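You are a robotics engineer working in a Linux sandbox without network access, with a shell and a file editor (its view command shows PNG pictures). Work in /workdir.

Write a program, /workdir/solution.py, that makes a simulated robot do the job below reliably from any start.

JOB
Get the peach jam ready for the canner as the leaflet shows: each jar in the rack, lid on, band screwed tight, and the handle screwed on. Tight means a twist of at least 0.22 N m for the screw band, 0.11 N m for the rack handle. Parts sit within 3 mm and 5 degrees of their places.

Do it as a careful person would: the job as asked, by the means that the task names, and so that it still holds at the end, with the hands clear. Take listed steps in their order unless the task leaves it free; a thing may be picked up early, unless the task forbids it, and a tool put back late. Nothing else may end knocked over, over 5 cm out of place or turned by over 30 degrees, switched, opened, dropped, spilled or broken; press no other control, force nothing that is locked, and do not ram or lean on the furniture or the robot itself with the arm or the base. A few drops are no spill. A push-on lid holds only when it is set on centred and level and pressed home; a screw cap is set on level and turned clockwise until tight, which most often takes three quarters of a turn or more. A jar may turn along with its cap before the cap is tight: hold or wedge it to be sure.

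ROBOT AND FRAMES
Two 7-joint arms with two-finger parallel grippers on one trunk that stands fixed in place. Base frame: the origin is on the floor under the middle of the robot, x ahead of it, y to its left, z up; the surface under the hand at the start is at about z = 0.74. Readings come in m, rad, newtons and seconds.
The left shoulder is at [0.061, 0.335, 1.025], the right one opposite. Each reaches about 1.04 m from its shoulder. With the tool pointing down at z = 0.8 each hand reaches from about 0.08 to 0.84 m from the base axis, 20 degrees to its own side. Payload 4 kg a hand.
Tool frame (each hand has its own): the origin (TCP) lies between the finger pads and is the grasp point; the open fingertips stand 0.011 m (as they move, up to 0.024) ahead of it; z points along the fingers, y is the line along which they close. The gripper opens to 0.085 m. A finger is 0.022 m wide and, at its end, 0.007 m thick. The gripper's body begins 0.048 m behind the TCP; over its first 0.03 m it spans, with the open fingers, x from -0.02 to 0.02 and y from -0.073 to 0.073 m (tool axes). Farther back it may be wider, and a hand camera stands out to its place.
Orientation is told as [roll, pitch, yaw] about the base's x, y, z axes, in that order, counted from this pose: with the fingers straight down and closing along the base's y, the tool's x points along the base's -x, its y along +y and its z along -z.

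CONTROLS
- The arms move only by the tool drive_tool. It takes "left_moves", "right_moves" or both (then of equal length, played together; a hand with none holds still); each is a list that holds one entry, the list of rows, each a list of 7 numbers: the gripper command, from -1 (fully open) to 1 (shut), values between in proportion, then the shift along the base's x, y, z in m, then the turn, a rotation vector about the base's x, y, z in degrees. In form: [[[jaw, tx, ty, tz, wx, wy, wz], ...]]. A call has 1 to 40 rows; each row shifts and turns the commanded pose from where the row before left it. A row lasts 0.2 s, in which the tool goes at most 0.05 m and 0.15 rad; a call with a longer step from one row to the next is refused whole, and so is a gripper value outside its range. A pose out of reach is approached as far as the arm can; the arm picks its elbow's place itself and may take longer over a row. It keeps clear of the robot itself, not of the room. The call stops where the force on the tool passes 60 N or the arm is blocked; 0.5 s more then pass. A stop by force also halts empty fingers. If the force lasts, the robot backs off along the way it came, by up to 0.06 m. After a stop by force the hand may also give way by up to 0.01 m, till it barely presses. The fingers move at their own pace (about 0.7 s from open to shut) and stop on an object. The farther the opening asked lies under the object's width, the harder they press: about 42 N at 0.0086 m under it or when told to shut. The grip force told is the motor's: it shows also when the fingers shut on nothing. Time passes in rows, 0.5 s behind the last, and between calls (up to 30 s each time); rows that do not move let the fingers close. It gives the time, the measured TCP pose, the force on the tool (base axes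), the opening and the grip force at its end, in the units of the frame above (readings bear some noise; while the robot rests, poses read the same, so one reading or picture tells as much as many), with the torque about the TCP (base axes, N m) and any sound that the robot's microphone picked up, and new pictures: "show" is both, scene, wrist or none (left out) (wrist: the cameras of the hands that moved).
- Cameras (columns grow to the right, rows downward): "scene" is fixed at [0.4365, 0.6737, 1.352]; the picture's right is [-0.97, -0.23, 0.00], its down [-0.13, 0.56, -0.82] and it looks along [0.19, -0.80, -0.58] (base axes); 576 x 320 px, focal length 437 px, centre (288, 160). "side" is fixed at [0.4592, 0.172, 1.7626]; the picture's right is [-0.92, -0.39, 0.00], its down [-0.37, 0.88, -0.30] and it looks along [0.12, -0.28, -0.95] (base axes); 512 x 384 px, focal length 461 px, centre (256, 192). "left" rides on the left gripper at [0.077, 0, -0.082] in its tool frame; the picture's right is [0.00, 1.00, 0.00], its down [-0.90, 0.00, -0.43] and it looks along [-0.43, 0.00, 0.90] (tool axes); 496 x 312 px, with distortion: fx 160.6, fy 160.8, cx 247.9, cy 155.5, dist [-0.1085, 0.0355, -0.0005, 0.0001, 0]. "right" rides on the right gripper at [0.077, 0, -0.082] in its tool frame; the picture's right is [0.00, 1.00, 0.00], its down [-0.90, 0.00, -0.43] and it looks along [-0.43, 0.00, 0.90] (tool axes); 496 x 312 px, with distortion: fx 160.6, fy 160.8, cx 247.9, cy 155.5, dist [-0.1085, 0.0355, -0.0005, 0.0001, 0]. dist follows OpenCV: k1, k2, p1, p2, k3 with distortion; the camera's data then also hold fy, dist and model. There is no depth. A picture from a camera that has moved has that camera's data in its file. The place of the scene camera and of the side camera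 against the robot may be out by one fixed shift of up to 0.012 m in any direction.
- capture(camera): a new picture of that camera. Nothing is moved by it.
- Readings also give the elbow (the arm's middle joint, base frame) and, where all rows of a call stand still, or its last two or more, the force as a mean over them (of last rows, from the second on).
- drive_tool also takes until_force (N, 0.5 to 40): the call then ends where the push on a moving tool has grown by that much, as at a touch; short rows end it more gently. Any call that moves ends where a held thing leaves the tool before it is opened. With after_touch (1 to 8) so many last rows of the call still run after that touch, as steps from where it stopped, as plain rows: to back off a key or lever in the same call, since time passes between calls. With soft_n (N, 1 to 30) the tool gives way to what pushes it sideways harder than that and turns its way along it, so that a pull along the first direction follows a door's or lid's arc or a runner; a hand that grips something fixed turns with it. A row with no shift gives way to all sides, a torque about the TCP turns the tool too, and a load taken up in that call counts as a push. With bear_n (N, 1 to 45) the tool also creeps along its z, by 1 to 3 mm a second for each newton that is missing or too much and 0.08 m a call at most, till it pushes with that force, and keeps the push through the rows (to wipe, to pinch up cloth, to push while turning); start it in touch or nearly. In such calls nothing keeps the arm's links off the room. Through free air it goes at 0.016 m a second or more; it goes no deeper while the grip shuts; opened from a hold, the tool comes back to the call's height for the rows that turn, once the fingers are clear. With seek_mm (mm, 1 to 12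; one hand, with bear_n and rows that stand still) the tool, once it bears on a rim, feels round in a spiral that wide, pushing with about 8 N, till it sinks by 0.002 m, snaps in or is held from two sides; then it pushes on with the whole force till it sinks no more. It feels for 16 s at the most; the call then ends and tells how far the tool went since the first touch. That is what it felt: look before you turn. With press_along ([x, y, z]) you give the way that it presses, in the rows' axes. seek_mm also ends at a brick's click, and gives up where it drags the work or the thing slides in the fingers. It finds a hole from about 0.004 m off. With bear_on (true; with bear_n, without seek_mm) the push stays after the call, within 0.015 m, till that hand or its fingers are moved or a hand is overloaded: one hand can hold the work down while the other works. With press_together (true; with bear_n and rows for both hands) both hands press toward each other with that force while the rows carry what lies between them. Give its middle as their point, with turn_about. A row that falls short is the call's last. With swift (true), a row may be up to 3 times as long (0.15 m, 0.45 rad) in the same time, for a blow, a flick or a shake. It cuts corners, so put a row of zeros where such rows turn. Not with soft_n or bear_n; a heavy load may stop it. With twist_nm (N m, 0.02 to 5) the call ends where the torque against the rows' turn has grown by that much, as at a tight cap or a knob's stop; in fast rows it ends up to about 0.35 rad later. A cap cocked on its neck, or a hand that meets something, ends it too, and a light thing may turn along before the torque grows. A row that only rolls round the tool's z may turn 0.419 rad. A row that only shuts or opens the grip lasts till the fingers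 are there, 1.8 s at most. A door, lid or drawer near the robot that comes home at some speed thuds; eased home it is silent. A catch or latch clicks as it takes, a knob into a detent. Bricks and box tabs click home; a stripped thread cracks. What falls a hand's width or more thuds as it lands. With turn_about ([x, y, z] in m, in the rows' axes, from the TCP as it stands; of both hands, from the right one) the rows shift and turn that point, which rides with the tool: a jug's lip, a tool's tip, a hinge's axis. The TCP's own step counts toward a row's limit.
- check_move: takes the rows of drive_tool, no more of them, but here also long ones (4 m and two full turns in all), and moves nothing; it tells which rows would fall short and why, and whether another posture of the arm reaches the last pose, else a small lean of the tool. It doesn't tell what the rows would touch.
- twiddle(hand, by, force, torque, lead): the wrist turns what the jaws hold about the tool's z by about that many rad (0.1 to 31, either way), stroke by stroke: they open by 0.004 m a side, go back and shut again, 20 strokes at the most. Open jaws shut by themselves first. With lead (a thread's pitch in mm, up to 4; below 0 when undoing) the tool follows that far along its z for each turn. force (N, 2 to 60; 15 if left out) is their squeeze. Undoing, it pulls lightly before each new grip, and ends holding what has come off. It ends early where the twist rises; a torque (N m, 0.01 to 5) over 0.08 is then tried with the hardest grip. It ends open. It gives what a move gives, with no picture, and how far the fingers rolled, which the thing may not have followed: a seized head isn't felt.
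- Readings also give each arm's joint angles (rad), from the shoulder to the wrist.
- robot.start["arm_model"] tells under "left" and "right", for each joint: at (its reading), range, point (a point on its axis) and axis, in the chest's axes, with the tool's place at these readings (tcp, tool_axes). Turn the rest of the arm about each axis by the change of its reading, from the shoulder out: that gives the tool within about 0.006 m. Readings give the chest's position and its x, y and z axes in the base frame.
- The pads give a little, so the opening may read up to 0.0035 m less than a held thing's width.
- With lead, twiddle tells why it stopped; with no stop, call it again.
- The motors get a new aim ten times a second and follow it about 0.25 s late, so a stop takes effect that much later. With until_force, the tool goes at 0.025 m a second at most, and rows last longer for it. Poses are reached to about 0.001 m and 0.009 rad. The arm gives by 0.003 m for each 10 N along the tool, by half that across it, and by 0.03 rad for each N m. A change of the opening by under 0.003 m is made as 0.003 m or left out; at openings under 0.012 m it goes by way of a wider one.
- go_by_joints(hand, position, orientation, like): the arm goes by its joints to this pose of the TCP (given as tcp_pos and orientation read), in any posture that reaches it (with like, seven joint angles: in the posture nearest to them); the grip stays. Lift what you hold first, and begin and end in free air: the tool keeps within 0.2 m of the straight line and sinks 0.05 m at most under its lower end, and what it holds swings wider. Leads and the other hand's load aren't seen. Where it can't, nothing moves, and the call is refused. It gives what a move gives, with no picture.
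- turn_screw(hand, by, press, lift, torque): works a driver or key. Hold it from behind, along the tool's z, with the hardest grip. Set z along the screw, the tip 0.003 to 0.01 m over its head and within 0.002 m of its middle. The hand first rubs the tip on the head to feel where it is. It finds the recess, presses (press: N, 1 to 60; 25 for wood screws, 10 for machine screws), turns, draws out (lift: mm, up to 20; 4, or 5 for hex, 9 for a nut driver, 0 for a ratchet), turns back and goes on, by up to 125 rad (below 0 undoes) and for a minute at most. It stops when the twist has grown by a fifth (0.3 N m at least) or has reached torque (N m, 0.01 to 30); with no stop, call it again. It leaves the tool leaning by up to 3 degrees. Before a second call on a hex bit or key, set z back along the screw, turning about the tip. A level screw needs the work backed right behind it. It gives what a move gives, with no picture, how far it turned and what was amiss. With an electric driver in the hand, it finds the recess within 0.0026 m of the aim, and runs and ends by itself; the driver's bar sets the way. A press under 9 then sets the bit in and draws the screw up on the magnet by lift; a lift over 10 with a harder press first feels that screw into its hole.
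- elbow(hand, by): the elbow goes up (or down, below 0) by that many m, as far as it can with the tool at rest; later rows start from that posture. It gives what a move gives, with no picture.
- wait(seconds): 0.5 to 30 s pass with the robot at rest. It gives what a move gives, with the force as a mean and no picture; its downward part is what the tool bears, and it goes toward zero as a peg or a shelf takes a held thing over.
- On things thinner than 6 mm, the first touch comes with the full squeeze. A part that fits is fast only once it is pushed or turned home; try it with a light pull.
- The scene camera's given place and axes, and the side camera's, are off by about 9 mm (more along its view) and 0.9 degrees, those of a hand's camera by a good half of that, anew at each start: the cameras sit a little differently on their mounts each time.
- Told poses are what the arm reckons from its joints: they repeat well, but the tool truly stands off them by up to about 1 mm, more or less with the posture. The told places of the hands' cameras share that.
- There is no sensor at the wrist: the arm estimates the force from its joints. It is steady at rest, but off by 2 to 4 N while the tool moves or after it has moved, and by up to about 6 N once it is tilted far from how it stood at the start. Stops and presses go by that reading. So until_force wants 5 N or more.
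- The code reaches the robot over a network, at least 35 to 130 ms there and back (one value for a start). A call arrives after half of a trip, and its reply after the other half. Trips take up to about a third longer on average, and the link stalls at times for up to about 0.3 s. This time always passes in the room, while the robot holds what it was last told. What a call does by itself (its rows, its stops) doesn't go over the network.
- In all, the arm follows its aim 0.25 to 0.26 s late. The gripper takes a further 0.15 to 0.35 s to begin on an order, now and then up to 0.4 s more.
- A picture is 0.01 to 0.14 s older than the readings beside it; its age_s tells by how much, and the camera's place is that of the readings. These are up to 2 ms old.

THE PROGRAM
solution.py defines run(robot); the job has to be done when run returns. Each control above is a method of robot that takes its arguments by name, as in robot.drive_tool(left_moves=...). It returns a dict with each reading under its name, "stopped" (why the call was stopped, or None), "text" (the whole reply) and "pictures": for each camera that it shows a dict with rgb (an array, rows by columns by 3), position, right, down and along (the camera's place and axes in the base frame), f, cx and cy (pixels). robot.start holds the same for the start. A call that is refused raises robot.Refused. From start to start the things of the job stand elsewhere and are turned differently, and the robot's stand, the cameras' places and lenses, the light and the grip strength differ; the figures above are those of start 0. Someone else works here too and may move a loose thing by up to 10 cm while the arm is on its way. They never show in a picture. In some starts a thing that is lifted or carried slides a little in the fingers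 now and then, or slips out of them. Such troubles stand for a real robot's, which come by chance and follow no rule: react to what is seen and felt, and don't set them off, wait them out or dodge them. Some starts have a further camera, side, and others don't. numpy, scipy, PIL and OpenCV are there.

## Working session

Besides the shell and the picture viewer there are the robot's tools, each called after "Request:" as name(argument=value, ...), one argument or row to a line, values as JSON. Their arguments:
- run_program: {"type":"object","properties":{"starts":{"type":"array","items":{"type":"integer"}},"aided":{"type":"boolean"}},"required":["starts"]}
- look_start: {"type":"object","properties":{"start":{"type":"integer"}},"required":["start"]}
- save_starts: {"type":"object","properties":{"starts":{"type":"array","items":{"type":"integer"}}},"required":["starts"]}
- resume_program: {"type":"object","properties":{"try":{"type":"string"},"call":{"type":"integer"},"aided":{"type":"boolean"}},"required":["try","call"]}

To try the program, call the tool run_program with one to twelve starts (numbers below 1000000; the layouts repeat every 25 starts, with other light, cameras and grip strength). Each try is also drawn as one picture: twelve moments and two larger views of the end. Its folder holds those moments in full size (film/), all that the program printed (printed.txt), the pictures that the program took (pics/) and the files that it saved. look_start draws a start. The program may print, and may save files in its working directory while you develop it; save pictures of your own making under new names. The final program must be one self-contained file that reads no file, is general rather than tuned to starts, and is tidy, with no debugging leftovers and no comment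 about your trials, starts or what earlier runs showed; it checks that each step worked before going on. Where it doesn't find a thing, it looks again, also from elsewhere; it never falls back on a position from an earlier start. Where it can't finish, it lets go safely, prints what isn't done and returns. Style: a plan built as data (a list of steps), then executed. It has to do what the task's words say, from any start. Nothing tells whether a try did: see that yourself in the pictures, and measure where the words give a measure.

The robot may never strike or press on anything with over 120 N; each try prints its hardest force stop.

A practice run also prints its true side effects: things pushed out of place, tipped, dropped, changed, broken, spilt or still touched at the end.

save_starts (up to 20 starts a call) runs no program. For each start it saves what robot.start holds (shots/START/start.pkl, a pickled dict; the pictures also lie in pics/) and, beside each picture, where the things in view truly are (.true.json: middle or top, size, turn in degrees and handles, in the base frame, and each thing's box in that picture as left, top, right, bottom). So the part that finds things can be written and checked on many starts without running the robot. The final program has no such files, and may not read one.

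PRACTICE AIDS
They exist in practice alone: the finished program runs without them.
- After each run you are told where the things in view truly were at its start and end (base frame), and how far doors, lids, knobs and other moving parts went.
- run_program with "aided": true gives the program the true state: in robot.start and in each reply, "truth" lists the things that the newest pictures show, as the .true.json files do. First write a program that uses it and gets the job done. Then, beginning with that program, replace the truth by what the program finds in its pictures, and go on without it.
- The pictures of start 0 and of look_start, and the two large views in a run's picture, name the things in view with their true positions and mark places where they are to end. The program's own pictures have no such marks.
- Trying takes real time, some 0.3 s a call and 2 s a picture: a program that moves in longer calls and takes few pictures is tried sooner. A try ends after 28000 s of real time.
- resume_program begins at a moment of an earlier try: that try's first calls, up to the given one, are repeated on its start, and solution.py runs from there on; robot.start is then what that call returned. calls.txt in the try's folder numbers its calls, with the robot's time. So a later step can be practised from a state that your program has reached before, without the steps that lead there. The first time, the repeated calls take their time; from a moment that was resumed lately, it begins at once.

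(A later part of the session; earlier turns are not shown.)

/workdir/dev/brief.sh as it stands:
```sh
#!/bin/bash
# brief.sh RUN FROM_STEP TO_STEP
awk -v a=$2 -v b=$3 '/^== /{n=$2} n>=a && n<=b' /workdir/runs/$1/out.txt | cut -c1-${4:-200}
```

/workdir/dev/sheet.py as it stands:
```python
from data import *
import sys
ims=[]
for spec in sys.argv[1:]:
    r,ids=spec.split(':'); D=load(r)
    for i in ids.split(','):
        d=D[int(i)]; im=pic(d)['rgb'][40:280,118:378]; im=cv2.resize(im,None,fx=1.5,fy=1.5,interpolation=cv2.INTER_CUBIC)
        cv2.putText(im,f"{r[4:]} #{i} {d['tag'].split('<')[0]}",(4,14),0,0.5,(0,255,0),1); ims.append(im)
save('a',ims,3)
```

```bash
cd /workdir; for s in 102 131; do dev/brief.sh 032_start$s 23 23 180; done; grep -B6 -A3 "^TROUBLE" runs/032_start147/out.txt | cut -c1-180;  grep -B4 -A3 "^TROUBLE" runs/032_start107/out.txt | cut -c1-180; grep -h "take .* w 0.01[3-9]" runs/02[3-9]*/out.txt runs/03*/out.txt | cut -c1-100; cd dev; python3 sheet.py 032_start111:119,120,121,122 032_start23:147,148
```

```text
== 23 lay the handle ready call 466 t 736.3 cpu 59
     locate_handle see_handle #106 handle  shift [-0.7 2.0 -0.4] err [-0.1 0.9 -0.6] lean 82/82
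     take right [859.4 -304.1 749.7] [-211.  -12.    0.] w 0.0071
   ! 476 stopped in row 1 (right hand): the held thing left the tool; the commanded pose is now the measured one
TROUBLE call 476 the handle has slipped from the right hand [('ready_handle', 2009), ('lay_handle_down', 1991), ('travel', 1318), ('check_load', 543)]
     right t 752.1 [ 0.8153 -0.2781  0.8098] [-210.6  -12.3    0. ] F [2.2 0.2 1.7] T [-0.24  0.2  -0.18] w 0.0 23.7 j [ 0.2  1.2  0.4  0.5 -0.2  1.2 -0.6]
     survey board [ 0.6628 -0.2002  0.753 ] leaflet True missing [0, 0, 0, 0] h[863.4 -334.8]
     locate_handle see_handle #113 handle  shift [-1.8 -1.6 -0.3] err [0.5 0.6 -0.6] lean 82/82
     take right [861.6 -336.4 749.6] [-200.  -12.   -0.] w 0.0069
     feel lay_handle_down short [-0.8] right [-180.  -17.   -0.] F [ 0.6 -0.6  4.6] w 0.0069
     locate_handle see_handle #114 handle  shift [0.1 -0.5 -0.2] err [0.1 0.9 0.1] lean 87/87
== 23 lay the handle ready call 488 t 769.2 cpu 70
     locate_handle see_handle #106 handle  shift [-1.7 -0.2 -0.3] err [-0.5 -0.1 0.2] lean 87/87
     exact reach_round right [1.4 -0.1 3.5]0.4 [-0.7 -1.0 -3.0]0.5 [-0.7 0.8 -0.5]0.4 [-0.2 -0.3 -0.3]0.2 j [ 0.1  1.3  0.3  0.5 -0.   1.2 -0.7]
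     take right [919.9 -281.4 750.0] [-214.  -20.    3.] w 0.0151
TROUBLE call 499 the handle has slipped from the right hand [('ready_handle', 2009), ('lay_handle_down', 1991), ('travel', 1318), ('check_load', 543)]
     right t 788.7 [ 0.5877 -0.3297  0.8143] [-270.    -0.2    2.8] F [-0.3 -2.  -0.3] T [ 0.13 -0.09  0.25] w 0.0143 15.9 j [ 0.2  0.8  0.3  1.5 -0.3  1.  -1.3]
     rack #107 shift [1.9 1.5] -0.1 err [1.0 0.6]
     survey board [ 0.6613 -0.2515  0.753 ] leaflet True missing [0, 0, 0, 0] h[690.7 -340.9]
     locate_handle see_handle #113 handle  shift [0.6 1.3 0.2] err [0.4 -1.1 -0.7] lean 87/87
     measure see_band #87 band 0.59 shift [-2.8 -4.7 0.0] err [-2.7 -4.9 7.0] lean 0/0
     measure see_band #87 band 0.79 shift [-0.3 -0.1 0.0] err [-0.2 -0.3 -0.0] lean 0/0
     see_band z 0.814
== 19 set the near left band on its jar call 358 t 553.3 cpu 58
     measure see_part #88 band 0.83 shift [-0.1 -0.1 0.0] err [0.8 0.5 0.0] lean 0/0
     feel reach_round short [8.6] right [-130.  -17.   -0.] F [ 0.4 -0.6  1.4] w 0.0713
TROUBLE call 365 the fingers met something on their way round the band [('fill', 1673), ('pick', 1572), ('reach_round', 1497)]
     right t 569.7 [ 0.7444 -0.0817  0.7799] [-130.1  -16.9   -0.4] F [ 0.4 -0.6  1.4] T [0.07 0.23 0.1 ] w 0.0713 0.8 j [ 0.4  1.1  0.2  1.  -0.4  0.9  0.8]
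     measure review #90 jar 0.62 NONE, prior err [-1.6 -0.3 0.0] lean 0/0
     measure review #90 lid 0.55 shift [1.2 -0.1 0.0] err [0.9 0.2 -0.0] lean 0/0
== 19 set the near left band on its jar call 341 t 507.9 cpu 57
     measure see_part #88 band 0.51 shift [-3.9 -4.1 0.0] err [28.4 26.6 0.0] lean 0/0
     measure see_part #89 band 0.10 NONE, prior err [42.4 39.6 0.0] lean 0/0
     measure see_part #90 band 0.05 NONE, prior err [42.4 39.6 0.0] lean 0/0
TROUBLE call 347 the band is not where it was [('fill', 1673), ('pick', 1564), ('see_part', 1554)]
     right t 518.5 [ 0.6396 -0.1752  0.8347] [-190.1    0.1   -0.1] F [-1.9  0.7  1.1] T [-0.15 -0.3   0.09] w 0.0712 0.1 j [ 0.3  0.9  0.1  1.2 -0.1  1.1 -0.4]
     rack #91 shift [1.5 0.9] 0.2 err [0.0 0.9]
     measure review #92 jar 0.50 NONE, prior err [0.2 0.4 0.0] lean 0/0
     take right [763.2 -466.5 749.9] [-178.    0.   -8.] w 0.0163
     take right [652.6 -376.5 757.9] [-72.   0.  -1.] w 0.0159
     take right [811.3 -293.6 750.3] [-297.    0.    8.] w 0.0199
     take right [785.4 -140.1 758.0] [-147.  -20.   -1.] w 0.016
     take right [775.0 -152.5 757.7] [-217.   -0.   -1.] w 0.0159
     take right [919.9 -281.4 750.0] [-214.  -20.    3.] w 0.0151
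```

View /workdir/v/a.png

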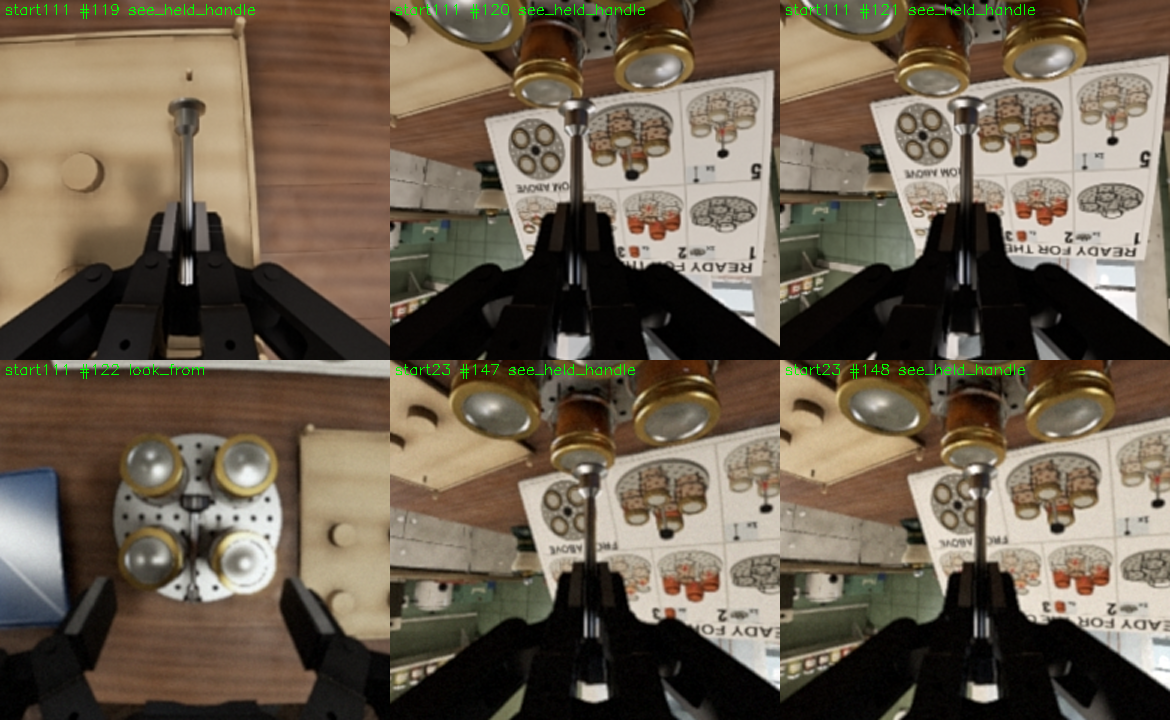

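```bash
cd /workdir && wc -l src/*.py && cat src/54_handle.py
```

```text
   246 src/10_geometry.py
   218 src/15_things.py
   191 src/20_arm.py
   286 src/30_camera.py
   320 src/32_parts.py
   174 src/40_bench.py
   238 src/50_steps.py
   173 src/52_bands.py
   268 src/54_handle.py
    58 src/60_run.py
  2172 total


# ---------------------------------------------------------------------------
# Screwing the handle on
# ---------------------------------------------------------------------------

SLANT = 40.0
LYING_RISE = 3.3
KNOB_THICKNESS = 0.018
HANDLE_TWIST = 0.2    # N m
LEAST_ROLL = 14.0     # rad
KNOB_GRIP = HANDLE.seat + HANDLE.height + 0.006


@dataclass
class Grasp:
    arm: Arm
    pose: Pose
    width: float

    @classmethod
    def of_shaft(cls, arm, handle, way, slant=SLANT, flip=1.0, height=HANDLE.grip_height):
        """Coming across the shaft this way, with the fingers slanted toward the socket."""
        cos, sin = np.cos(np.radians(slant)), np.sin(np.radians(slant))
        x, z = -flip * (handle.axis * cos + way * sin), way * cos - handle.axis * sin
        point = handle.along(height) - z * (tips_ahead(HANDLE.width) - 0.005)
        return cls(arm, arm.pose_with(point, x, z), HANDLE.width)

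    @classmethod
    def of_knob(cls, arm, handle, way, flip):
        """Taking the nearer half of the knob by its faces."""
        point = handle.along(KNOB_MIDDLE) - way * (tips_ahead(KNOB_THICKNESS) + 0.0045)
        return cls(arm, arm.pose_with(point, np.cross(flip * handle.axis, way), way), KNOB_THICKNESS)


def down_across(axis):
    return unit(np.cross(axis, np.cross(axis, UP)))


def ways_across(handle):
    """The directions in which the fingers may come across the handle, the better ones first."""
    if handle.lean < 20.0:
        return [heading(angle) for angle in sorted(range(-120, 121, 15), key=abs)]
    return [Rotation.from_rotvec(handle.axis * roll, degrees=True).apply(down_across(handle.axis))
            for roll in sorted(range(-40, 41, 10), key=abs)]


def laying_pose(arm, held, laid):
    """The pose in which the handle, held as it is, lies as laid, with the hand over it."""
    def frame(axis, way):
        return np.column_stack([axis, way, np.cross(axis, way)])

    axes = frame(laid.axis, down_across(laid.axis)) @ frame(held.axis, -down_across(held.axis)).T
    return arm.pose_with(laid.foot - axes @ held.foot, axes[:, 0], axes[:, 2])


class Job(Banding):

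    def is_free(self, grasp, but=(), room=0.003):
        """Whether the arm gets its open fingers to this grasp of the handle, and away again."""
        pose, opening, solids = grasp.pose, grasp.width + FINGER_ROOM, self.scene.solids(but)
        poses = (pose, pose.backed(0.025), pose.backed(0.055), pose.raised(LIFT))
        return (grasp.arm.reaches(*poses) and clearance(pose, opening, self.scene.floors()) > room / 2
                and all(clearance(pose, opening, solids) > room for pose in poses))

    def mounting_pose(self, arm, held):
        """The best pose that stands the held handle on the rack's stud; or None."""
        poses = [held.upright_at(at_height(self.scene.rack.centre, HANDLE.seat), yaw) for yaw in arm.yaws]
        poses = [pose for pose in poses if arm.reaches(pose.backed(0.06), pose.raised(0.09))]
        return self.best_pose(arm, poses, HANDLE.opening, self.scene.solids(), arm.sign * 30.0)

    def grasp_to_mount(self, handle, but=()):
        """A grasp with which the handle can be stood on the stud; or None."""
        for arm, way in product(self.arms_for(handle.foot), ways_across(handle)):
            grasp = Grasp.of_shaft(arm, handle, way)
            if self.is_free(grasp, [handle, *but]) and self.mounting_pose(arm, handle.in_tool(grasp.pose)):
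                return grasp
        return None

    def grasp_to_move(self, handle):
        """A grasp with which the handle can be laid down elsewhere, by the knob only if need be; or None."""
        handy, others = self.places_to_lay([handle])
        comings = list(product(ways_across(handle), self.arms_for(handle.foot), (1.0, -1.0)))
        holds = list(product((0.0, 20.0, -20.0, SLANT, -SLANT), (0.062, 0.048, 0.034)))
        by_shaft = [Grasp.of_shaft(arm, handle, way, slant, flip, height)
                    for (way, arm, flip), (slant, height) in product(comings, holds)]
        by_knob = [Grasp.of_knob(arm, handle, way, flip) for way, arm, flip in comings if handle.lean > 20.0]
        wishes = ((0.005, handy[:3]), (0.005, handy), (0.005, others), (0.002, handy + others))
        for grasps, (room, places) in product((by_shaft, by_knob), wishes):
            for grasp in grasps:
                if self.is_free(grasp, [handle], room) and self.first_to_lay(
                        grasp.arm, handle.in_tool(grasp.pose), grasp.width, places, [handle]):
                    return grasp
        return None

    def places_to_lay(self, but=()):
        """Where the handle would lie free on the board: the places where it is then easy to take, and the others."""
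        scene, handy, others = self.scene, [], []
        spots = [scene.board.cell(*cell) for cell in ((-0.5, -1.0), (0.0, -0.8), (0.9, 0.2))] if scene.board else []
        for direction, spot in product((180.0, 200.0, 160.0, 225.0, 135.0, 260.0, 100.0, 0.0, 315.0, 45.0), spots):
            axis = unit(heading(direction) + UP * np.tan(np.radians(LYING_RISE)))
            laid = Part(HANDLE, at_height(spot - axis * HANDLE.grip_height, BOARD_FLOOR + 0.01), axis)
            if room_around(laid.points(), scene.solids(but), 0.006) >= 0.006:
                grasp = self.grasp_to_mount(laid, but)
                (handy if grasp and grasp.arm is self.arms_for(spot)[0] else others).append(laid)
        return handy, others

    def first_to_lay(self, arm, held, width, places, but=()):
        """The first of the places in which this arm can lay the held handle; or None."""
        return next((laid for laid in places if self.is_free(Grasp(arm, laying_pose(arm, held, laid), width), but)), None)

    def see_handle(self):
        """The loose handle, measured from close by."""
        if not self.scene.parts(HANDLE):
            raise Trouble("the handle is not to be seen")
        handle = self.scene.parts(HANDLE)[0]
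        arm = self.use(self.arms_for(handle.foot)[0])
        arm.opening = MAX_OPENING
        middle = handle.top if handle.lean < 20.0 else handle.along(HANDLE.grip_height)
        for yaw in (180.0, 135.0, 225.0):
            view = self.look_from(arm, looking_at(middle, yaw * arm.sign, STRAIGHT_DOWN, 0.18))
            seen = locate_handle(view, handle, self.scene)
            if seen:
                handle.foot, handle.axis = seen.foot, seen.axis
                return handle
        raise Trouble("the handle is not where it was")

    def take_handle(self, handle, grasp):
        arm = self.use(grasp.arm)
        arm.opening = grasp.width + FINGER_ROOM
        self.travel(arm, grasp.pose.backed(0.055))
        self.reach_round(arm, handle, grasp.pose.backed(0.025), grasp.pose)
        self.take(arm, handle, grasp.width)

    def see_held_handle(self, arm):
        seen = measure_held_handle(self.look(arm), arm.load.in_base(arm.pose))
        if seen:
            arm.load = seen.in_tool(arm.pose)

    def lay_handle_down(self, arm):
        laid = self.first_to_lay(arm, arm.load, arm.load_width, chain(*self.places_to_lay()))
        if laid is None:
            raise Trouble("there is no room to lay the handle down")
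        pose = laying_pose(arm, arm.load, laid)
        self.travel(arm, pose.raised(0.02))
        arm.feel(pose, beyond=0.002, force=5.0, pace=0.002)
        arm.release()
        self.scene.loose.append(laid)
        arm.go(arm.pose.backed(0.055))

    def ready_handle(self):
        """See that the handle lies well away from the rack and the right way round. Tells it and how to take it."""
        for _ in range(4):
            handle = self.see_handle()
            in_the_way = min(apart(end, self.scene.rack.centre) for end in (handle.foot, handle.top)) < 0.19
            final = self.grasp_to_mount(handle)
            first = self.grasp_to_move(handle) if in_the_way or final is None else None
            if first is None and final is None:
                raise Trouble("no hand gets at the handle")
            if first is None:
                return handle, final
            self.take_handle(handle, first)
            self.lay_handle_down(first.arm)
        raise Trouble("the handle does not lie as it should")

    def mount_handle(self):
        """Stand the handle on the rack's stud."""
        scene = self.scene
        self.look_over_rack(self.arms_at_hand()[0])
        handle, grasp = self.ready_handle()
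        arm = grasp.arm
        self.take_handle(handle, grasp)
        self.see_held_handle(arm)
        for seek in (5.0, 7.0, 9.0):
            pose = self.mounting_pose(arm, arm.load)
            if pose is None:
                raise Trouble("there is no room to stand the handle on the stud")
            self.travel(arm, pose.raised(0.09))
            self.see_held_handle(arm)
            pose = arm.load.upright_at(at_height(scene.rack.centre, STUD_TOP), pose.yaw)
            arm.go(pose.raised(0.09))
            arm.go_exactly(pose.raised(0.01))
            if arm.feel(pose, beyond=0.004, force=5.0, pace=0.002) < 0.005:
                arm.press(seek_mm=seek)
            arm.check_load()
            if arm.pose.to_base(arm.load.foot)[2] < STUD_TOP - 0.005:
                arm.release()
                scene.mounted.append(Part(HANDLE, at_height(scene.rack.centre, HANDLE.seat)))
                arm.go(arm.pose.backed(0.06))
                return self.rest(arm)
            arm.go(arm.pose.raised(0.02))
        raise Trouble("the handle does not go onto the stud")

    def look_over_rack(self, arm):
        """Measure the rack from above. Tells the picture in which it was seen."""
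        self.use(arm).opening = MAX_OPENING
        for yaw in (180.0, 135.0, 225.0):
            view = self.look_from(arm, looking_at(self.scene.rack.centre, yaw * arm.sign, STRAIGHT_DOWN, 0.27))
            rack = track_rack(view, self.scene.rack)
            if rack:
                self.scene.move_rack(rack)
                return view
        raise Trouble("the rack is not where it was")

    def screw_handle(self):
        scene = self.scene
        if not scene.mounted:
            self.mount_handle()
        arm = self.arms_for(scene.rack.centre)[0]
        if measure(self.look_over_rack(arm), scene.mounted[0], within=0.012) is None:
            scene.mounted.clear()
            raise Trouble("the handle does not stand on the stud")
        arm.opening = 0.052
        pose = Pose(at_height(scene.rack.centre, KNOB_GRIP), arm.sign * MIDDLE_YAW)
        self.travel(arm, pose.raised(0.035))
        self.reach_round(arm, scene.mounted[0], pose.raised(0.025), pose)
        tight = self.turn_knob(arm)
        arm.go(arm.pose.raised(0.04))
        if not tight:
            raise Trouble("the handle does not get tight")

    def turn_knob(self, arm):
        """Tells whether the twist has risen at the end of the thread, or twice running."""
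        rolled, stops = 0.0, 0
        for _ in range(6):
            reply = arm.call("twiddle", arm.pose.yaw, hand=arm.side, by=2.0 if stops else 8.0, force=15.0,
                             torque=HANDLE_TWIST, lead=1.0)
            rolled += float(reply["fingers rolled"])
            stops = stops + 1 if "torque asked" in (reply["stopped"] or "") else 0
            if stops >= (1 if rolled > LEAST_ROLL else 2):
                return True
        return False

    def put_back(self, arm):
        """Set a held part down where it came from, or the handle where it is easy to take."""
        if arm.load.kind is HANDLE:
            return self.lay_handle_down(arm)
        self.travel(arm, arm.taken_at.raised(0.02))
        arm.feel(arm.taken_at, beyond=0.004, force=5.0, pace=0.002)
        self.scene.loose.append(arm.load.in_base(arm.pose))
        arm.load = None

    def let_go(self):
        """Set down what is held, open the fingers and draw the hands back, the upper one first."""
        for arm in sorted((self.left, self.right), key=lambda arm: -arm.pose.point[2]):
            if arm.load and arm.holds(arm.load_width):
                arm.go(arm.pose.raised(0.02))
                self.put_back(arm)
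            arm.load = None
            arm.grip(min(max(arm.opening, arm.width + 0.01), MAX_OPENING))
            if arm.pose.point[2] < 0.9:
                arm.follow(between(arm.pose, arm.within_reach(arm.pose.backed(0.06)), shift=0.015))

    def recover(self):
        self.let_go()
        for arm in self.arms_at_hand():
            self.rest(arm)
        if self.scene.rack:
            self.find_rack()
        if self.slot_in_work is not None:
            self.review(self.slot_in_work)
        if self.surveyed:
            self.survey()

    def finish(self):
        self.let_go()
        for arm in self.arms_at_hand():
            self.rest(arm)
```

```bash
cd /workdir && cat src/10_geometry.py src/15_things.py src/20_arm.py
```

```text
"""Get four jars of jam ready for the canner: jars into the rack, lids on, bands tight, handle on.

Lengths are in metres and angles in degrees, in the robot's base frame.
"""
from dataclasses import dataclass, field
from functools import lru_cache
from itertools import chain, product

import cv2
import numpy as np
from scipy.optimize import least_squares, minimize
from scipy.spatial.transform import Rotation

UP = np.array([0.0, 0.0, 1.0])


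class Trouble(Exception):
    """A step did not work out as it should."""


# ---------------------------------------------------------------------------
# Geometry
# ---------------------------------------------------------------------------

def unit(vector):
    return vector / np.linalg.norm(vector, axis=-1, keepdims=True)


def heading(angle):
    """The level unit vector that points at this angle from the base's x."""
    return np.array([np.cos(np.radians(angle)), np.sin(np.radians(angle)), 0.0])


def bearing(vector):
    return float(np.degrees(np.arctan2(vector[1], vector[0])))


def wrapped(angle, period=360.0):
    return (angle + period / 2) % period - period / 2


def apart(a, b):
    """The distance of two points as seen from above."""
    return float(np.hypot(a[0] - b[0], a[1] - b[1]))


def at_height(point, z):
    return np.array([point[0], point[1], z])


def angle_between(a, b):
    return float(np.degrees(np.arccos(np.clip(unit(a) @ unit(b), -1.0, 1.0))))


def across(axis):
    """Two unit vectors square to the axis and to each other."""
    first = unit(np.cross(axis, np.eye(3)[np.argmin(np.abs(axis))]))
    return first, np.cross(axis, first)


def spokes(axis, count):
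    """Unit vectors spread evenly round the axis."""
    first, second = across(axis)
    angles = np.arange(count)[:, None] * 2.0 * np.pi / count
    return np.cos(angles) * first + np.sin(angles) * second


def spin(angle):
    """The turn about the vertical, as a matrix."""
    return Rotation.from_euler("z", angle, degrees=True).as_matrix()


FINGERS_DOWN = np.diag([-1.0, 1.0, -1.0])


@lru_cache(maxsize=20000)
def tool_axes(yaw, tilt=0.0, roll=0.0):
    """The tool's axes: leaning toward its camera by tilt, sideways by roll, then turned by yaw."""
    return Rotation.from_euler("ZXY", [yaw, roll, -tilt], degrees=True).as_matrix() @ FINGERS_DOWN


@dataclass
class Pose:
    """A pose of the tool. The yaw is not wrapped, so it also tells how far the wrist is wound."""
    point: np.ndarray
    yaw: float
    tilt: float = 0.0
    roll: float = 0.0

    @classmethod
    def putting(cls, local, place, yaw, tilt=0.0, roll=0.0):
        """The pose that brings a point, given in the tool's frame, to a place."""
        return cls(place - tool_axes(yaw, tilt, roll) @ np.asarray(local), yaw, tilt, roll)

    @classmethod
    def from_axes(cls, point, axes, near_yaw):
        """The pose with these axes whose yaw lies nearest to near_yaw."""
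        yaw, roll, pitch = Rotation.from_matrix(axes @ FINGERS_DOWN).as_euler("ZXY", degrees=True).tolist()
        return cls(point, float(near_yaw + wrapped(yaw - near_yaw)), -pitch, roll)

    @property
    def angles(self):
        return np.array([self.yaw, self.tilt, self.roll])

    @property
    def axes(self):
        return tool_axes(self.yaw, self.tilt, self.roll)

    def to_base(self, local):
        return self.point + np.asarray(local) @ self.axes.T

    def shifted(self, shift):
        return Pose(self.point + shift, self.yaw, self.tilt, self.roll)

    def raised(self, height):
        return self.shifted(UP * height)

    def raised_to(self, z):
        return self.raised(max(z - self.point[2], 0.0))

    def backed(self, distance):
        return self.shifted(-distance * self.axes[:, 2])

    def turned(self, angle, centre):
        """This pose after a turn about the vertical through centre."""
        return Pose(centre + spin(angle) @ (self.point - centre), self.yaw + angle, self.tilt, self.roll)


@dataclass
class Box:
    centre: np.ndarray
    half: np.ndarray
    axes: np.ndarray

    @property
    def extent(self):
        return float(np.linalg.norm(self.half))

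    def gap(self, points):
        """The signed distance of the nearest of the points."""
        over = np.abs((points - self.centre) @ self.axes) - self.half
        return float((np.linalg.norm(np.maximum(over, 0.0), axis=1) + np.minimum(over.max(axis=1), 0.0)).min())


@dataclass
class Cylinder:
    centre: np.ndarray
    radius: float
    half: float
    axis: np.ndarray

    @classmethod
    def standing(cls, place, radius, foot, top):
        return cls(at_height(place, (foot + top) / 2), radius, (top - foot) / 2, UP)

    @property
    def extent(self):
        return float(np.hypot(self.radius, self.half))

    def gap(self, points):
        """The signed distance of the nearest of the points."""
        offset = points - self.centre
        along = offset @ self.axis
        out = np.sqrt(np.maximum((offset ** 2).sum(axis=1) - along ** 2, 0.0)) - self.radius
        up = np.abs(along) - self.half
        return float((np.hypot(np.maximum(out, 0.0), np.maximum(up, 0.0))
                      + np.minimum(np.maximum(out, up), 0.0)).min())


# ---------------------------------------------------------------------------
# The hand's shape
# ---------------------------------------------------------------------------

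MAX_OPENING = 0.085
FINGER_HALF_WIDTH = 0.011
FINGER_ROOM = 0.014    # how much wider than a part the fingers open round it
WRIST_BEHIND = 0.31
CAMERA_PLACE = np.array([0.077, 0.0, -0.0815])
CAMERA_AXES = np.array([[0.0, 1.0, 0.0], [-0.9027, 0.0, -0.4303], [-0.4303, 0.0, 0.9027]]).T


def tips_ahead(opening):
    """How far the fingertips stand ahead of the TCP at this opening."""
    return float(np.interp(opening, [0.006, 0.03, 0.05, 0.06, 0.072, 0.085],
                           [0.0241, 0.0234, 0.0209, 0.0188, 0.0155, 0.0106]))


def gripper_spans(opening):
    """The fingers and the palm as boxes in the tool's frame, each as its (x, y, z) ranges."""
    h, tip = opening / 2, tips_ahead(opening)
    finger = [((-0.011, 0.011), (h, h + 0.008), (tip - 0.038, tip)),
              ((-0.014, 0.014), (h, h + 0.018), (tip - 0.052, tip - 0.034)),
              ((-0.014, 0.014), (h + 0.012, h + 0.032), (tip - 0.068, tip - 0.043)),
              ((-0.014, 0.014), (0.03, max(h + 0.032, 0.068)), (-0.09, tip - 0.068))]
    mirrored = [(x, (-y[1], -y[0]), z) for x, y, z in finger]
    return np.array(finger + mirrored + [((-0.02, 0.02), (-0.04, 0.04), (-0.09, -0.046))])


def hand_spans(opening):
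    """The gripper's boxes, and those of its knuckles, its plug and the camera."""
    h, tip = opening / 2, tips_ahead(opening)
    return np.vstack([gripper_spans(opening),
                      [((-0.0195, 0.0195), (h * 0.6, h + 0.014), (tip - 0.06, tip - 0.039)),
                       ((-0.0195, 0.0195), (-h - 0.014, -h * 0.6), (tip - 0.06, tip - 0.039)),
                       ((-0.058, -0.03), (-0.02, 0.02), (-0.112, -0.072)),
                       ((0.03, 0.08), (-0.008, 0.008), (-0.125, -0.09)),
                       ((0.068, 0.1), (-0.014, 0.014), (-0.112, -0.072)),
                       ((0.03, 0.08), (-0.046, 0.046), (-0.165, -0.122))]])


WRIST = Cylinder(np.array([0.0, 0.0, -0.22]), 0.042, 0.135, UP)


@lru_cache(maxsize=64)
def hand_points(opening):
    """Points on the hand's surface, in the tool's frame."""
    clouds = []
    for span in hand_spans(opening):
        pitch = 0.006 if span[2, 1] > 0 else 0.012
        ticks = [np.linspace(lo, hi, int(np.ceil((hi - lo) / pitch)) + 1) for lo, hi in span]
        grid = np.stack(np.meshgrid(*ticks), axis=-1).reshape(-1, 3)
        clouds.append(grid[((grid == span[:, 0]) | (grid == span[:, 1])).any(axis=1)])
    clouds.append([WRIST.centre + WRIST.radius * heading(a) + UP * z
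                   for a in range(0, 360, 30) for z in np.linspace(-WRIST.half, WRIST.half, 12)])
    return np.vstack(clouds)


def hand_solids(pose, opening):
    boxes = [Box(pose.to_base(span.mean(axis=1)), np.ptp(span, axis=1) / 2, pose.axes)
             for span in hand_spans(opening)]
    return boxes + [Cylinder(pose.to_base(WRIST.centre), WRIST.radius, WRIST.half, pose.axes[:, 2])]


def room_around(points, solids, enough):
    """The room between the points and the solids, counted up to enough."""
    room = enough
    for solid in solids:
        near = points[((points - solid.centre) ** 2).sum(axis=1) < (solid.extent + max(room, 0.0)) ** 2]
        if len(near):
            room = min(room, solid.gap(near))
    return room


def clearance(pose, opening, solids, enough=0.01):
    """The room between the hand at this pose and the solids."""
    return room_around(pose.to_base(hand_points(round(opening, 3))), solids, enough)


# ---------------------------------------------------------------------------
# The things on the table
# ---------------------------------------------------------------------------

TABLE = 0.74
TRAY_FLOOR = TABLE + 0.004
BOARD_FLOOR = TABLE + 0.008
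BOARD_RIM = TABLE + 0.013
PEG_TOP = TABLE + 0.021
RACK_FLOOR = TABLE + 0.009
RING_TOP = TABLE + 0.033
BOSS_TOP = TABLE + 0.021
STUD_TOP = TABLE + 0.033
JAR_TOP = RACK_FLOOR + 0.062


@dataclass(frozen=True)
class Kind:
    """A kind of part: a stack of cylinders, each as (radius, from, to) along the axis from its foot."""
    name: str
    profile: tuple
    width: float          # where the fingers take it
    grip_height: float    # of the fingertips over its foot
    squeeze: float        # how far under its width the jaws are sent
    seat: float           # the height of its foot when it has been set in its place

    @property
    def height(self):
        return self.profile[-1][2]

    @property
    def opening(self):
        return self.width + FINGER_ROOM


JAR = Kind("jar", ((0.028, 0.0, 0.062),), 0.056, 0.03, 0.02, RACK_FLOOR)
LID = Kind("lid", ((0.0255, 0.0, 0.004),), 0.051, -0.002, 0.004, JAR_TOP - 0.002)
BAND = Kind("band", ((0.0285, 0.0, 0.014),), 0.057, 0.002, 0.006, JAR_TOP - 0.004)
STUD = Kind("stud", ((0.003, 0.0, STUD_TOP - BOSS_TOP),), 0.006, 0.0025, 0.006, BOSS_TOP)
HANDLE = Kind("handle", ((0.01, 0.0, 0.003), (0.0065, 0.003, 0.017), (0.003, 0.017, 0.096), (0.016, 0.096, 0.114)),
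              0.006, 0.066, 0.01, BOSS_TOP + 0.003)


@dataclass(eq=False)
class Part:
    kind: Kind
    foot: np.ndarray
    axis: np.ndarray = field(default_factory=UP.copy)

    def along(self, height):
        return self.foot + self.axis * height

    @property
    def top(self):
        return self.along(self.kind.height)

    @property
    def lean(self):
        return angle_between(self.axis, UP)

    def solids(self):
        return [Cylinder(self.along((low + high) / 2), radius, (high - low) / 2, self.axis)
                for radius, low, high in self.kind.profile]

    def points(self):
        """Points on the part's surface."""
        return np.vstack([self.along(height) + radius * spokes(self.axis, 16)
                          for radius, low, high in self.kind.profile
                          for height in np.linspace(low, high, 2 + int((high - low) / 0.012))])

    def in_tool(self, pose):
        return Part(self.kind, (self.foot - pose.point) @ pose.axes, self.axis @ pose.axes)

    def in_base(self, pose):
        return Part(self.kind, pose.to_base(self.foot), pose.axes @ self.axis)

    def upright_at(self, place, yaw):
        """For a part given in the tool's frame: the tool's pose that stands it on a place."""
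        tilt = np.degrees(np.arctan2(-self.axis[0], -self.axis[2]))
        return Pose.putting(self.foot, place, yaw, float(tilt), float(np.degrees(np.arcsin(self.axis[1]))))


@dataclass
class Rack:
    centre: np.ndarray
    yaw: float

    RADIUS = 0.096
    HOLE_RADIUS = 0.0036
    HOLE_CIRCLES = ((0.024, 8), (0.044, 12), (0.064, 20), (0.083, 24))

    def ring(self, slot):
        return self.centre + 0.0594 * heading(self.yaw + 45.0 + 90.0 * slot)

    def holes(self):
        return np.array([self.centre + radius * heading(self.yaw + 360.0 * k / count)
                         for radius, count in self.HOLE_CIRCLES for k in range(count)])

    def rings(self):
        return [Cylinder.standing(self.ring(slot), 0.0325, TABLE, RING_TOP) for slot in range(4)]

    def disc(self):
        return Cylinder.standing(self.centre, self.RADIUS, TABLE, RACK_FLOOR)


@dataclass
class Board:
    centre: np.ndarray
    yaw: float

    HALF = 0.125
    PITCH = 0.078

    def cell(self, ahead, left):
        return self.centre + spin(self.yaw) @ [ahead * self.PITCH, left * self.PITCH, 0.0]

    def pegs(self):
        """Where the lids rest."""
        return [self.cell(ahead, left) for ahead, left in product((-1, 0), (0, 1))]

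    def covers(self, point):
        return bool(np.abs((point - self.centre) @ spin(self.yaw))[:2].max() < self.HALF)

    def floor(self):
        return Box(at_height(self.centre, TABLE), np.array([self.HALF, self.HALF, BOARD_FLOOR - TABLE]), spin(self.yaw))

    def solids(self):
        """The rim, the corner posts, the lids' pegs and the handle's pin."""
        sides = [self.yaw + 90.0 * k for k in range(4)]
        rim = [Box(at_height(self.centre + 0.1225 * heading(side), TABLE),
                   np.array([0.0025, self.HALF, BOARD_RIM - TABLE]), spin(side)) for side in sides]
        posts = [Cylinder.standing(self.centre + 0.1715 * heading(side + 45.0), 0.0045, TABLE, TABLE + 0.026)
                 for side in sides]
        pegs = [Cylinder.standing(peg, 0.013, TABLE, PEG_TOP) for peg in self.pegs()]
        return rim + posts + pegs + [Cylinder.standing(self.cell(1, -1), 0.002, TABLE, PEG_TOP)]


LEAFLET_HALF = 0.21


def leaflet_solid(middle, facing):
    """The leaflet, leaning back from the middle of its lower edge."""
    axes = spin(facing) @ Rotation.from_euler("y", 32.0, degrees=True).as_matrix()
    half = np.array([0.03, LEAFLET_HALF + 0.005, 0.165])
    return Box(middle + axes @ (half * [1.0, 0.0, 1.0]), half, axes)


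class Scene:
    """What is known of the table."""

    def __init__(self):
        self.rack = None
        self.board = None
        self.leaflet = None
        self.loose = []
        self.strays = []
        self.stacks = [[] for _ in range(4)]
        self.mounted = []

    def parts(self, kind):
        return [part for part in self.loose if part.kind is kind]

    def placed(self):
        return [part for stack in self.stacks for part in stack] + self.mounted

    def missing(self, kind):
        """How many parts of this kind are neither in their places nor known to lie about."""
        return (1 if kind is HANDLE else 4) - sum(part.kind is kind for part in self.loose + self.placed())

    def loose_near(self, part):
        """The loose parts that take up some of the same room as this one."""
        return [other for other in self.loose if room_around(part.points(), other.solids(), 0.0) < -0.003
                or apart(part.foot, other.foot) < 0.02]

    def is_open_table(self, point, margin=0.015):
        """Whether a loose thing may lie at this point: on the table, and neither in the rack nor on the leaflet."""
        if self.leaflet:
            ahead, aside, _ = (at_height(point, TABLE) - self.leaflet.centre) @ self.leaflet.axes
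            if ahead > -self.leaflet.half[0] and abs(aside) < self.leaflet.half[1] + 0.05:
                return False
        return 0.3 < point[0] < 1.0 and abs(point[1]) < 0.62 and apart(point, self.rack.centre) > Rack.RADIUS + margin

    def floor_at(self, point):
        if self.rack and apart(point, self.rack.centre) < Rack.RADIUS:
            return RACK_FLOOR
        return BOARD_FLOOR if self.board and self.board.covers(point) else TABLE

    def rest_for(self, kind, point):
        """The height at which a loose part is likely to stand at this point."""
        if kind is LID and self.board and any(apart(point, peg) < 0.016 for peg in self.board.pegs()):
            return PEG_TOP
        return max(self.floor_at(point), TRAY_FLOOR if kind is JAR else TABLE)

    def is_unusual(self, part):
        """Whether this is a lid off the board's pegs, or a handle that stands off its pin."""
        if part.kind is HANDLE:
            return part.lean < 20.0 and not (self.board and apart(part.foot, self.board.cell(1, -1)) < 0.015)
        return part.kind is LID and part.foot[2] < PEG_TOP

    def floors(self):
        table = Box(np.array([0.7, 0.0, TABLE - 0.1]), np.array([0.5, 1.0, 0.1]), np.eye(3))
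        return [table] + ([self.rack.disc()] if self.rack else []) + ([self.board.floor()] if self.board else [])

    def solids(self, but=()):
        parts = self.loose + self.strays + self.placed()
        solids = [solid for part in parts if part not in but for solid in part.solids()]
        solids += self.rack.rings() if self.rack else []
        solids += self.board.solids() if self.board else []
        return solids + ([self.leaflet] if self.leaflet else [])

    def move_rack(self, rack):
        """Take note of where the rack is now; what stands in it goes along."""
        for part in self.placed():
            offset = spin(rack.yaw - self.rack.yaw) @ (part.foot - self.rack.centre)
            part.foot = at_height(rack.centre + offset, part.foot[2])
        self.rack = rack


# ---------------------------------------------------------------------------
# The arms
# ---------------------------------------------------------------------------

ROWS_PER_CALL = 40
ROW_SHIFT = 0.04
ROW_TURN = 7.5
MIDDLE_YAW = 160.0
PRESS_DOWN = dict(bear_n=8.0, press_along=[0.0, 0.0, -1.0])
UPPER_ARM = 0.42
FOREARM = 0.314
ARM_LENGTH = 0.722


def between(start, goal, shift=ROW_SHIFT, turn=ROW_TURN):
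    """Evenly spaced poses that lead from start to goal."""
    way, swing = goal.point - start.point, goal.angles - start.angles
    count = int(np.ceil(max(np.linalg.norm(way) / shift, np.linalg.norm(swing) / turn, 1.0)))
    return [Pose(start.point + way * k / count, *(start.angles + swing * k / count).tolist())
            for k in range(1, count + 1)]


def path_through(corners):
    return [pose for start, goal in zip(corners, corners[1:]) for pose in between(start, goal)]


class Link:
    """The robot's controls, with the newest of each reading."""

    def __init__(self, robot):
        self.robot = robot
        self.readings = dict(robot.start)

    def call(self, control, **arguments):
        try:
            reply = getattr(self.robot, control)(**arguments)
        except self.robot.Refused as refusal:
            raise Trouble(f"{control} was refused: {refusal}") from refusal
        self.readings.update(reply)
        return reply


class Arm:
    def __init__(self, link, side):
        self.link, self.side = link, side
        self.sign = 1.0 if side == "left" else -1.0
        self.shoulder = np.array([0.061, 0.335 * self.sign, 1.025])
        self.home = Pose(np.array([0.47, 0.48 * self.sign, 0.96]), 170.0 * self.sign)
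        self.yaws = [self.sign * yaw for yaw in range(-20, 331, 10)]
        self.winding = self.home.yaw
        self.opening = MAX_OPENING
        self.mount = np.zeros(6)
        self.cast = 0.0
        self.load = None
        self.load_width = 0.0
        self.taken_at = None

    def read(self, name):
        return np.array(self.link.readings[f"{self.side}_{name}"], dtype=float)

    @property
    def pose(self):
        axes = Rotation.from_euler("xyz", self.read("orientation")).as_matrix() @ FINGERS_DOWN
        return Pose.from_axes(self.read("tcp_pos"), axes, self.winding)

    @property
    def width(self):
        return float(self.read("width"))

    def holds(self, width):
        """Whether something of this width keeps the fingers apart."""
        resisted = float(self.read("finger_force")) > 5.0 or self.width > self.opening + 0.002
        return resisted and abs(self.width - width) < 0.0035

    def check_load(self):
        if self.load and not self.holds(self.load_width):
            raise Trouble(f"the {self.load.kind.name} has slipped from the {self.side} hand")

    def points(self):
        """Points on the hand and on what it holds, in the tool's frame."""
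        if self.load:
            return np.vstack([hand_points(self.load_width), self.load.points()])
        return hand_points(round(self.opening, 3))

    def twist_about(self, centre):
        """The torque on the tool about the vertical through centre."""
        return float(self.read("torque")[2] + np.cross(self.pose.point - centre, self.read("wrist_force"))[2])

    def winding_for(self, yaw):
        """The same yaw, wound so that it lies in the middle of the wrist's range."""
        return self.sign * MIDDLE_YAW + wrapped(yaw - self.sign * MIDDLE_YAW)

    def pose_with(self, point, x, z):
        """The pose with these axes, wound so that it lies in the middle of the wrist's range."""
        return Pose.from_axes(point, np.column_stack([x, np.cross(z, x), z]), self.sign * MIDDLE_YAW)

    def overreach(self, pose):
        """How far the pose must be drawn level toward the shoulder (below 0: pushed away) to suit the arm."""
        wrist = pose.backed(WRIST_BEHIND).point - self.shoulder
        farthest = np.sqrt(max(ARM_LENGTH ** 2 - wrist[2] ** 2, 0.0))
        nearest = np.sqrt(max(UPPER_ARM ** 2 - (UPPER_ARM - wrist[2]) ** 2, 0.28 ** 2))
        out = np.hypot(wrist[0], wrist[1])
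        return float(out - np.clip(out, nearest, farthest))

    def wrist_angle(self, pose):
        """About where the last joint stands at this pose, with the elbow up."""
        return 180.0 - self.sign * (pose.yaw - bearing(pose.backed(WRIST_BEHIND).point - self.shoulder))

    def wrist_bend(self, pose):
        """About the angle between the forearm and the tool at this pose, with the elbow up."""
        wrist = pose.backed(WRIST_BEHIND).point - self.shoulder
        span, out = np.linalg.norm(wrist), unit(wrist)
        along = (UPPER_ARM ** 2 - FOREARM ** 2 + span ** 2) / (2.0 * span)
        elbow = out * along + unit(UP - out * out[2]) * np.sqrt(max(UPPER_ARM ** 2 - along ** 2, 0.0))
        return angle_between(wrist - elbow, pose.axes[:, 2])

    def reaches(self, *poses):
        return all(self.overreach(pose) == 0.0 and abs(self.wrist_angle(pose)) < 160.0
                   and self.wrist_bend(pose) < 105.0 for pose in poses)

    def within_reach(self, pose):
        return pose.shifted(-self.overreach(pose) * heading(bearing(pose.backed(WRIST_BEHIND).point - self.shoulder)))

    def call(self, control, about_yaw, **arguments):
        """Use a control that leaves the tool within half a turn of this yaw."""
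        reply = self.link.call(control, **arguments)
        self.winding = about_yaw
        self.winding = self.pose.yaw
        return reply

    def drive(self, poses, **options):
        """Play the rows that lead from each of the poses to the next. Tells why they were stopped, if they were."""
        jaw = float(np.clip(1.0 - 2.0 * self.opening / MAX_OPENING, -1.0, 1.0))
        rows = [[jaw, *(b.point - a.point).tolist(),
                 *Rotation.from_matrix(b.axes @ a.axes.T).as_rotvec(degrees=True).tolist()]
                for a, b in zip(poses, poses[1:])]
        yaws = [pose.yaw for pose in poses]
        options[f"{self.side}_moves"] = [rows]
        return self.call("drive_tool", (min(yaws) + max(yaws)) / 2, **options)["stopped"]

    def follow(self, poses, **options):
        """Lead the tool through the poses. Tells why it was stopped, if it was."""
        for first in range(0, len(poses), ROWS_PER_CALL):
            stopped = self.drive([self.pose, *poses[first:first + ROWS_PER_CALL]], **options)
            if stopped:
                return stopped
        return None

    def go(self, *goals):
        """Move through free air, by way of the goals."""
        stopped = self.follow(path_through([self.pose, *goals]))
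        self.check_load()
        if stopped:
            raise Trouble(f"the {self.side} hand was stopped: {stopped}")

    def is_at(self, goal, shift, turn):
        pose = self.pose
        return np.linalg.norm(pose.point - goal.point) < shift and np.abs(pose.angles - goal.angles).max() < turn

    def go_exactly(self, goal):
        """Move through free air, and correct what is left between the tool and the goal."""
        for allowance in (1.0, 1.0, 1.0, 2.0, 3.0):
            if self.is_at(goal, 0.0005 * allowance, 0.4 * allowance):
                return
            self.go(goal)
        if not self.is_at(goal, 0.003, 2.0):
            raise Trouble(f"the {self.side} hand does not get to its pose")

    def grip(self, opening):
        self.opening = opening
        self.drive([self.pose] * 2)

    def release(self):
        self.load = None
        self.grip(self.load_width + FINGER_ROOM)

    def feel(self, goal, beyond=0.0, force=6.0, pace=0.003):
        """Move slowly to the goal, or on beyond it, up to a touch. Tells how far short of it the tool ends."""
        way = unit(goal.point - self.pose.point)
        for _ in range(2):
            touched = self.follow(between(self.pose, goal.shifted(way * beyond), shift=pace), until_force=force)
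            short = float((goal.point - self.pose.point) @ way)
            if not touched or short < 0.002:
                break
        return short

    def press(self, **options):
        """Bear down on what the tool touches."""
        self.drive([self.pose] * 7, **PRESS_DOWN, **options)
```

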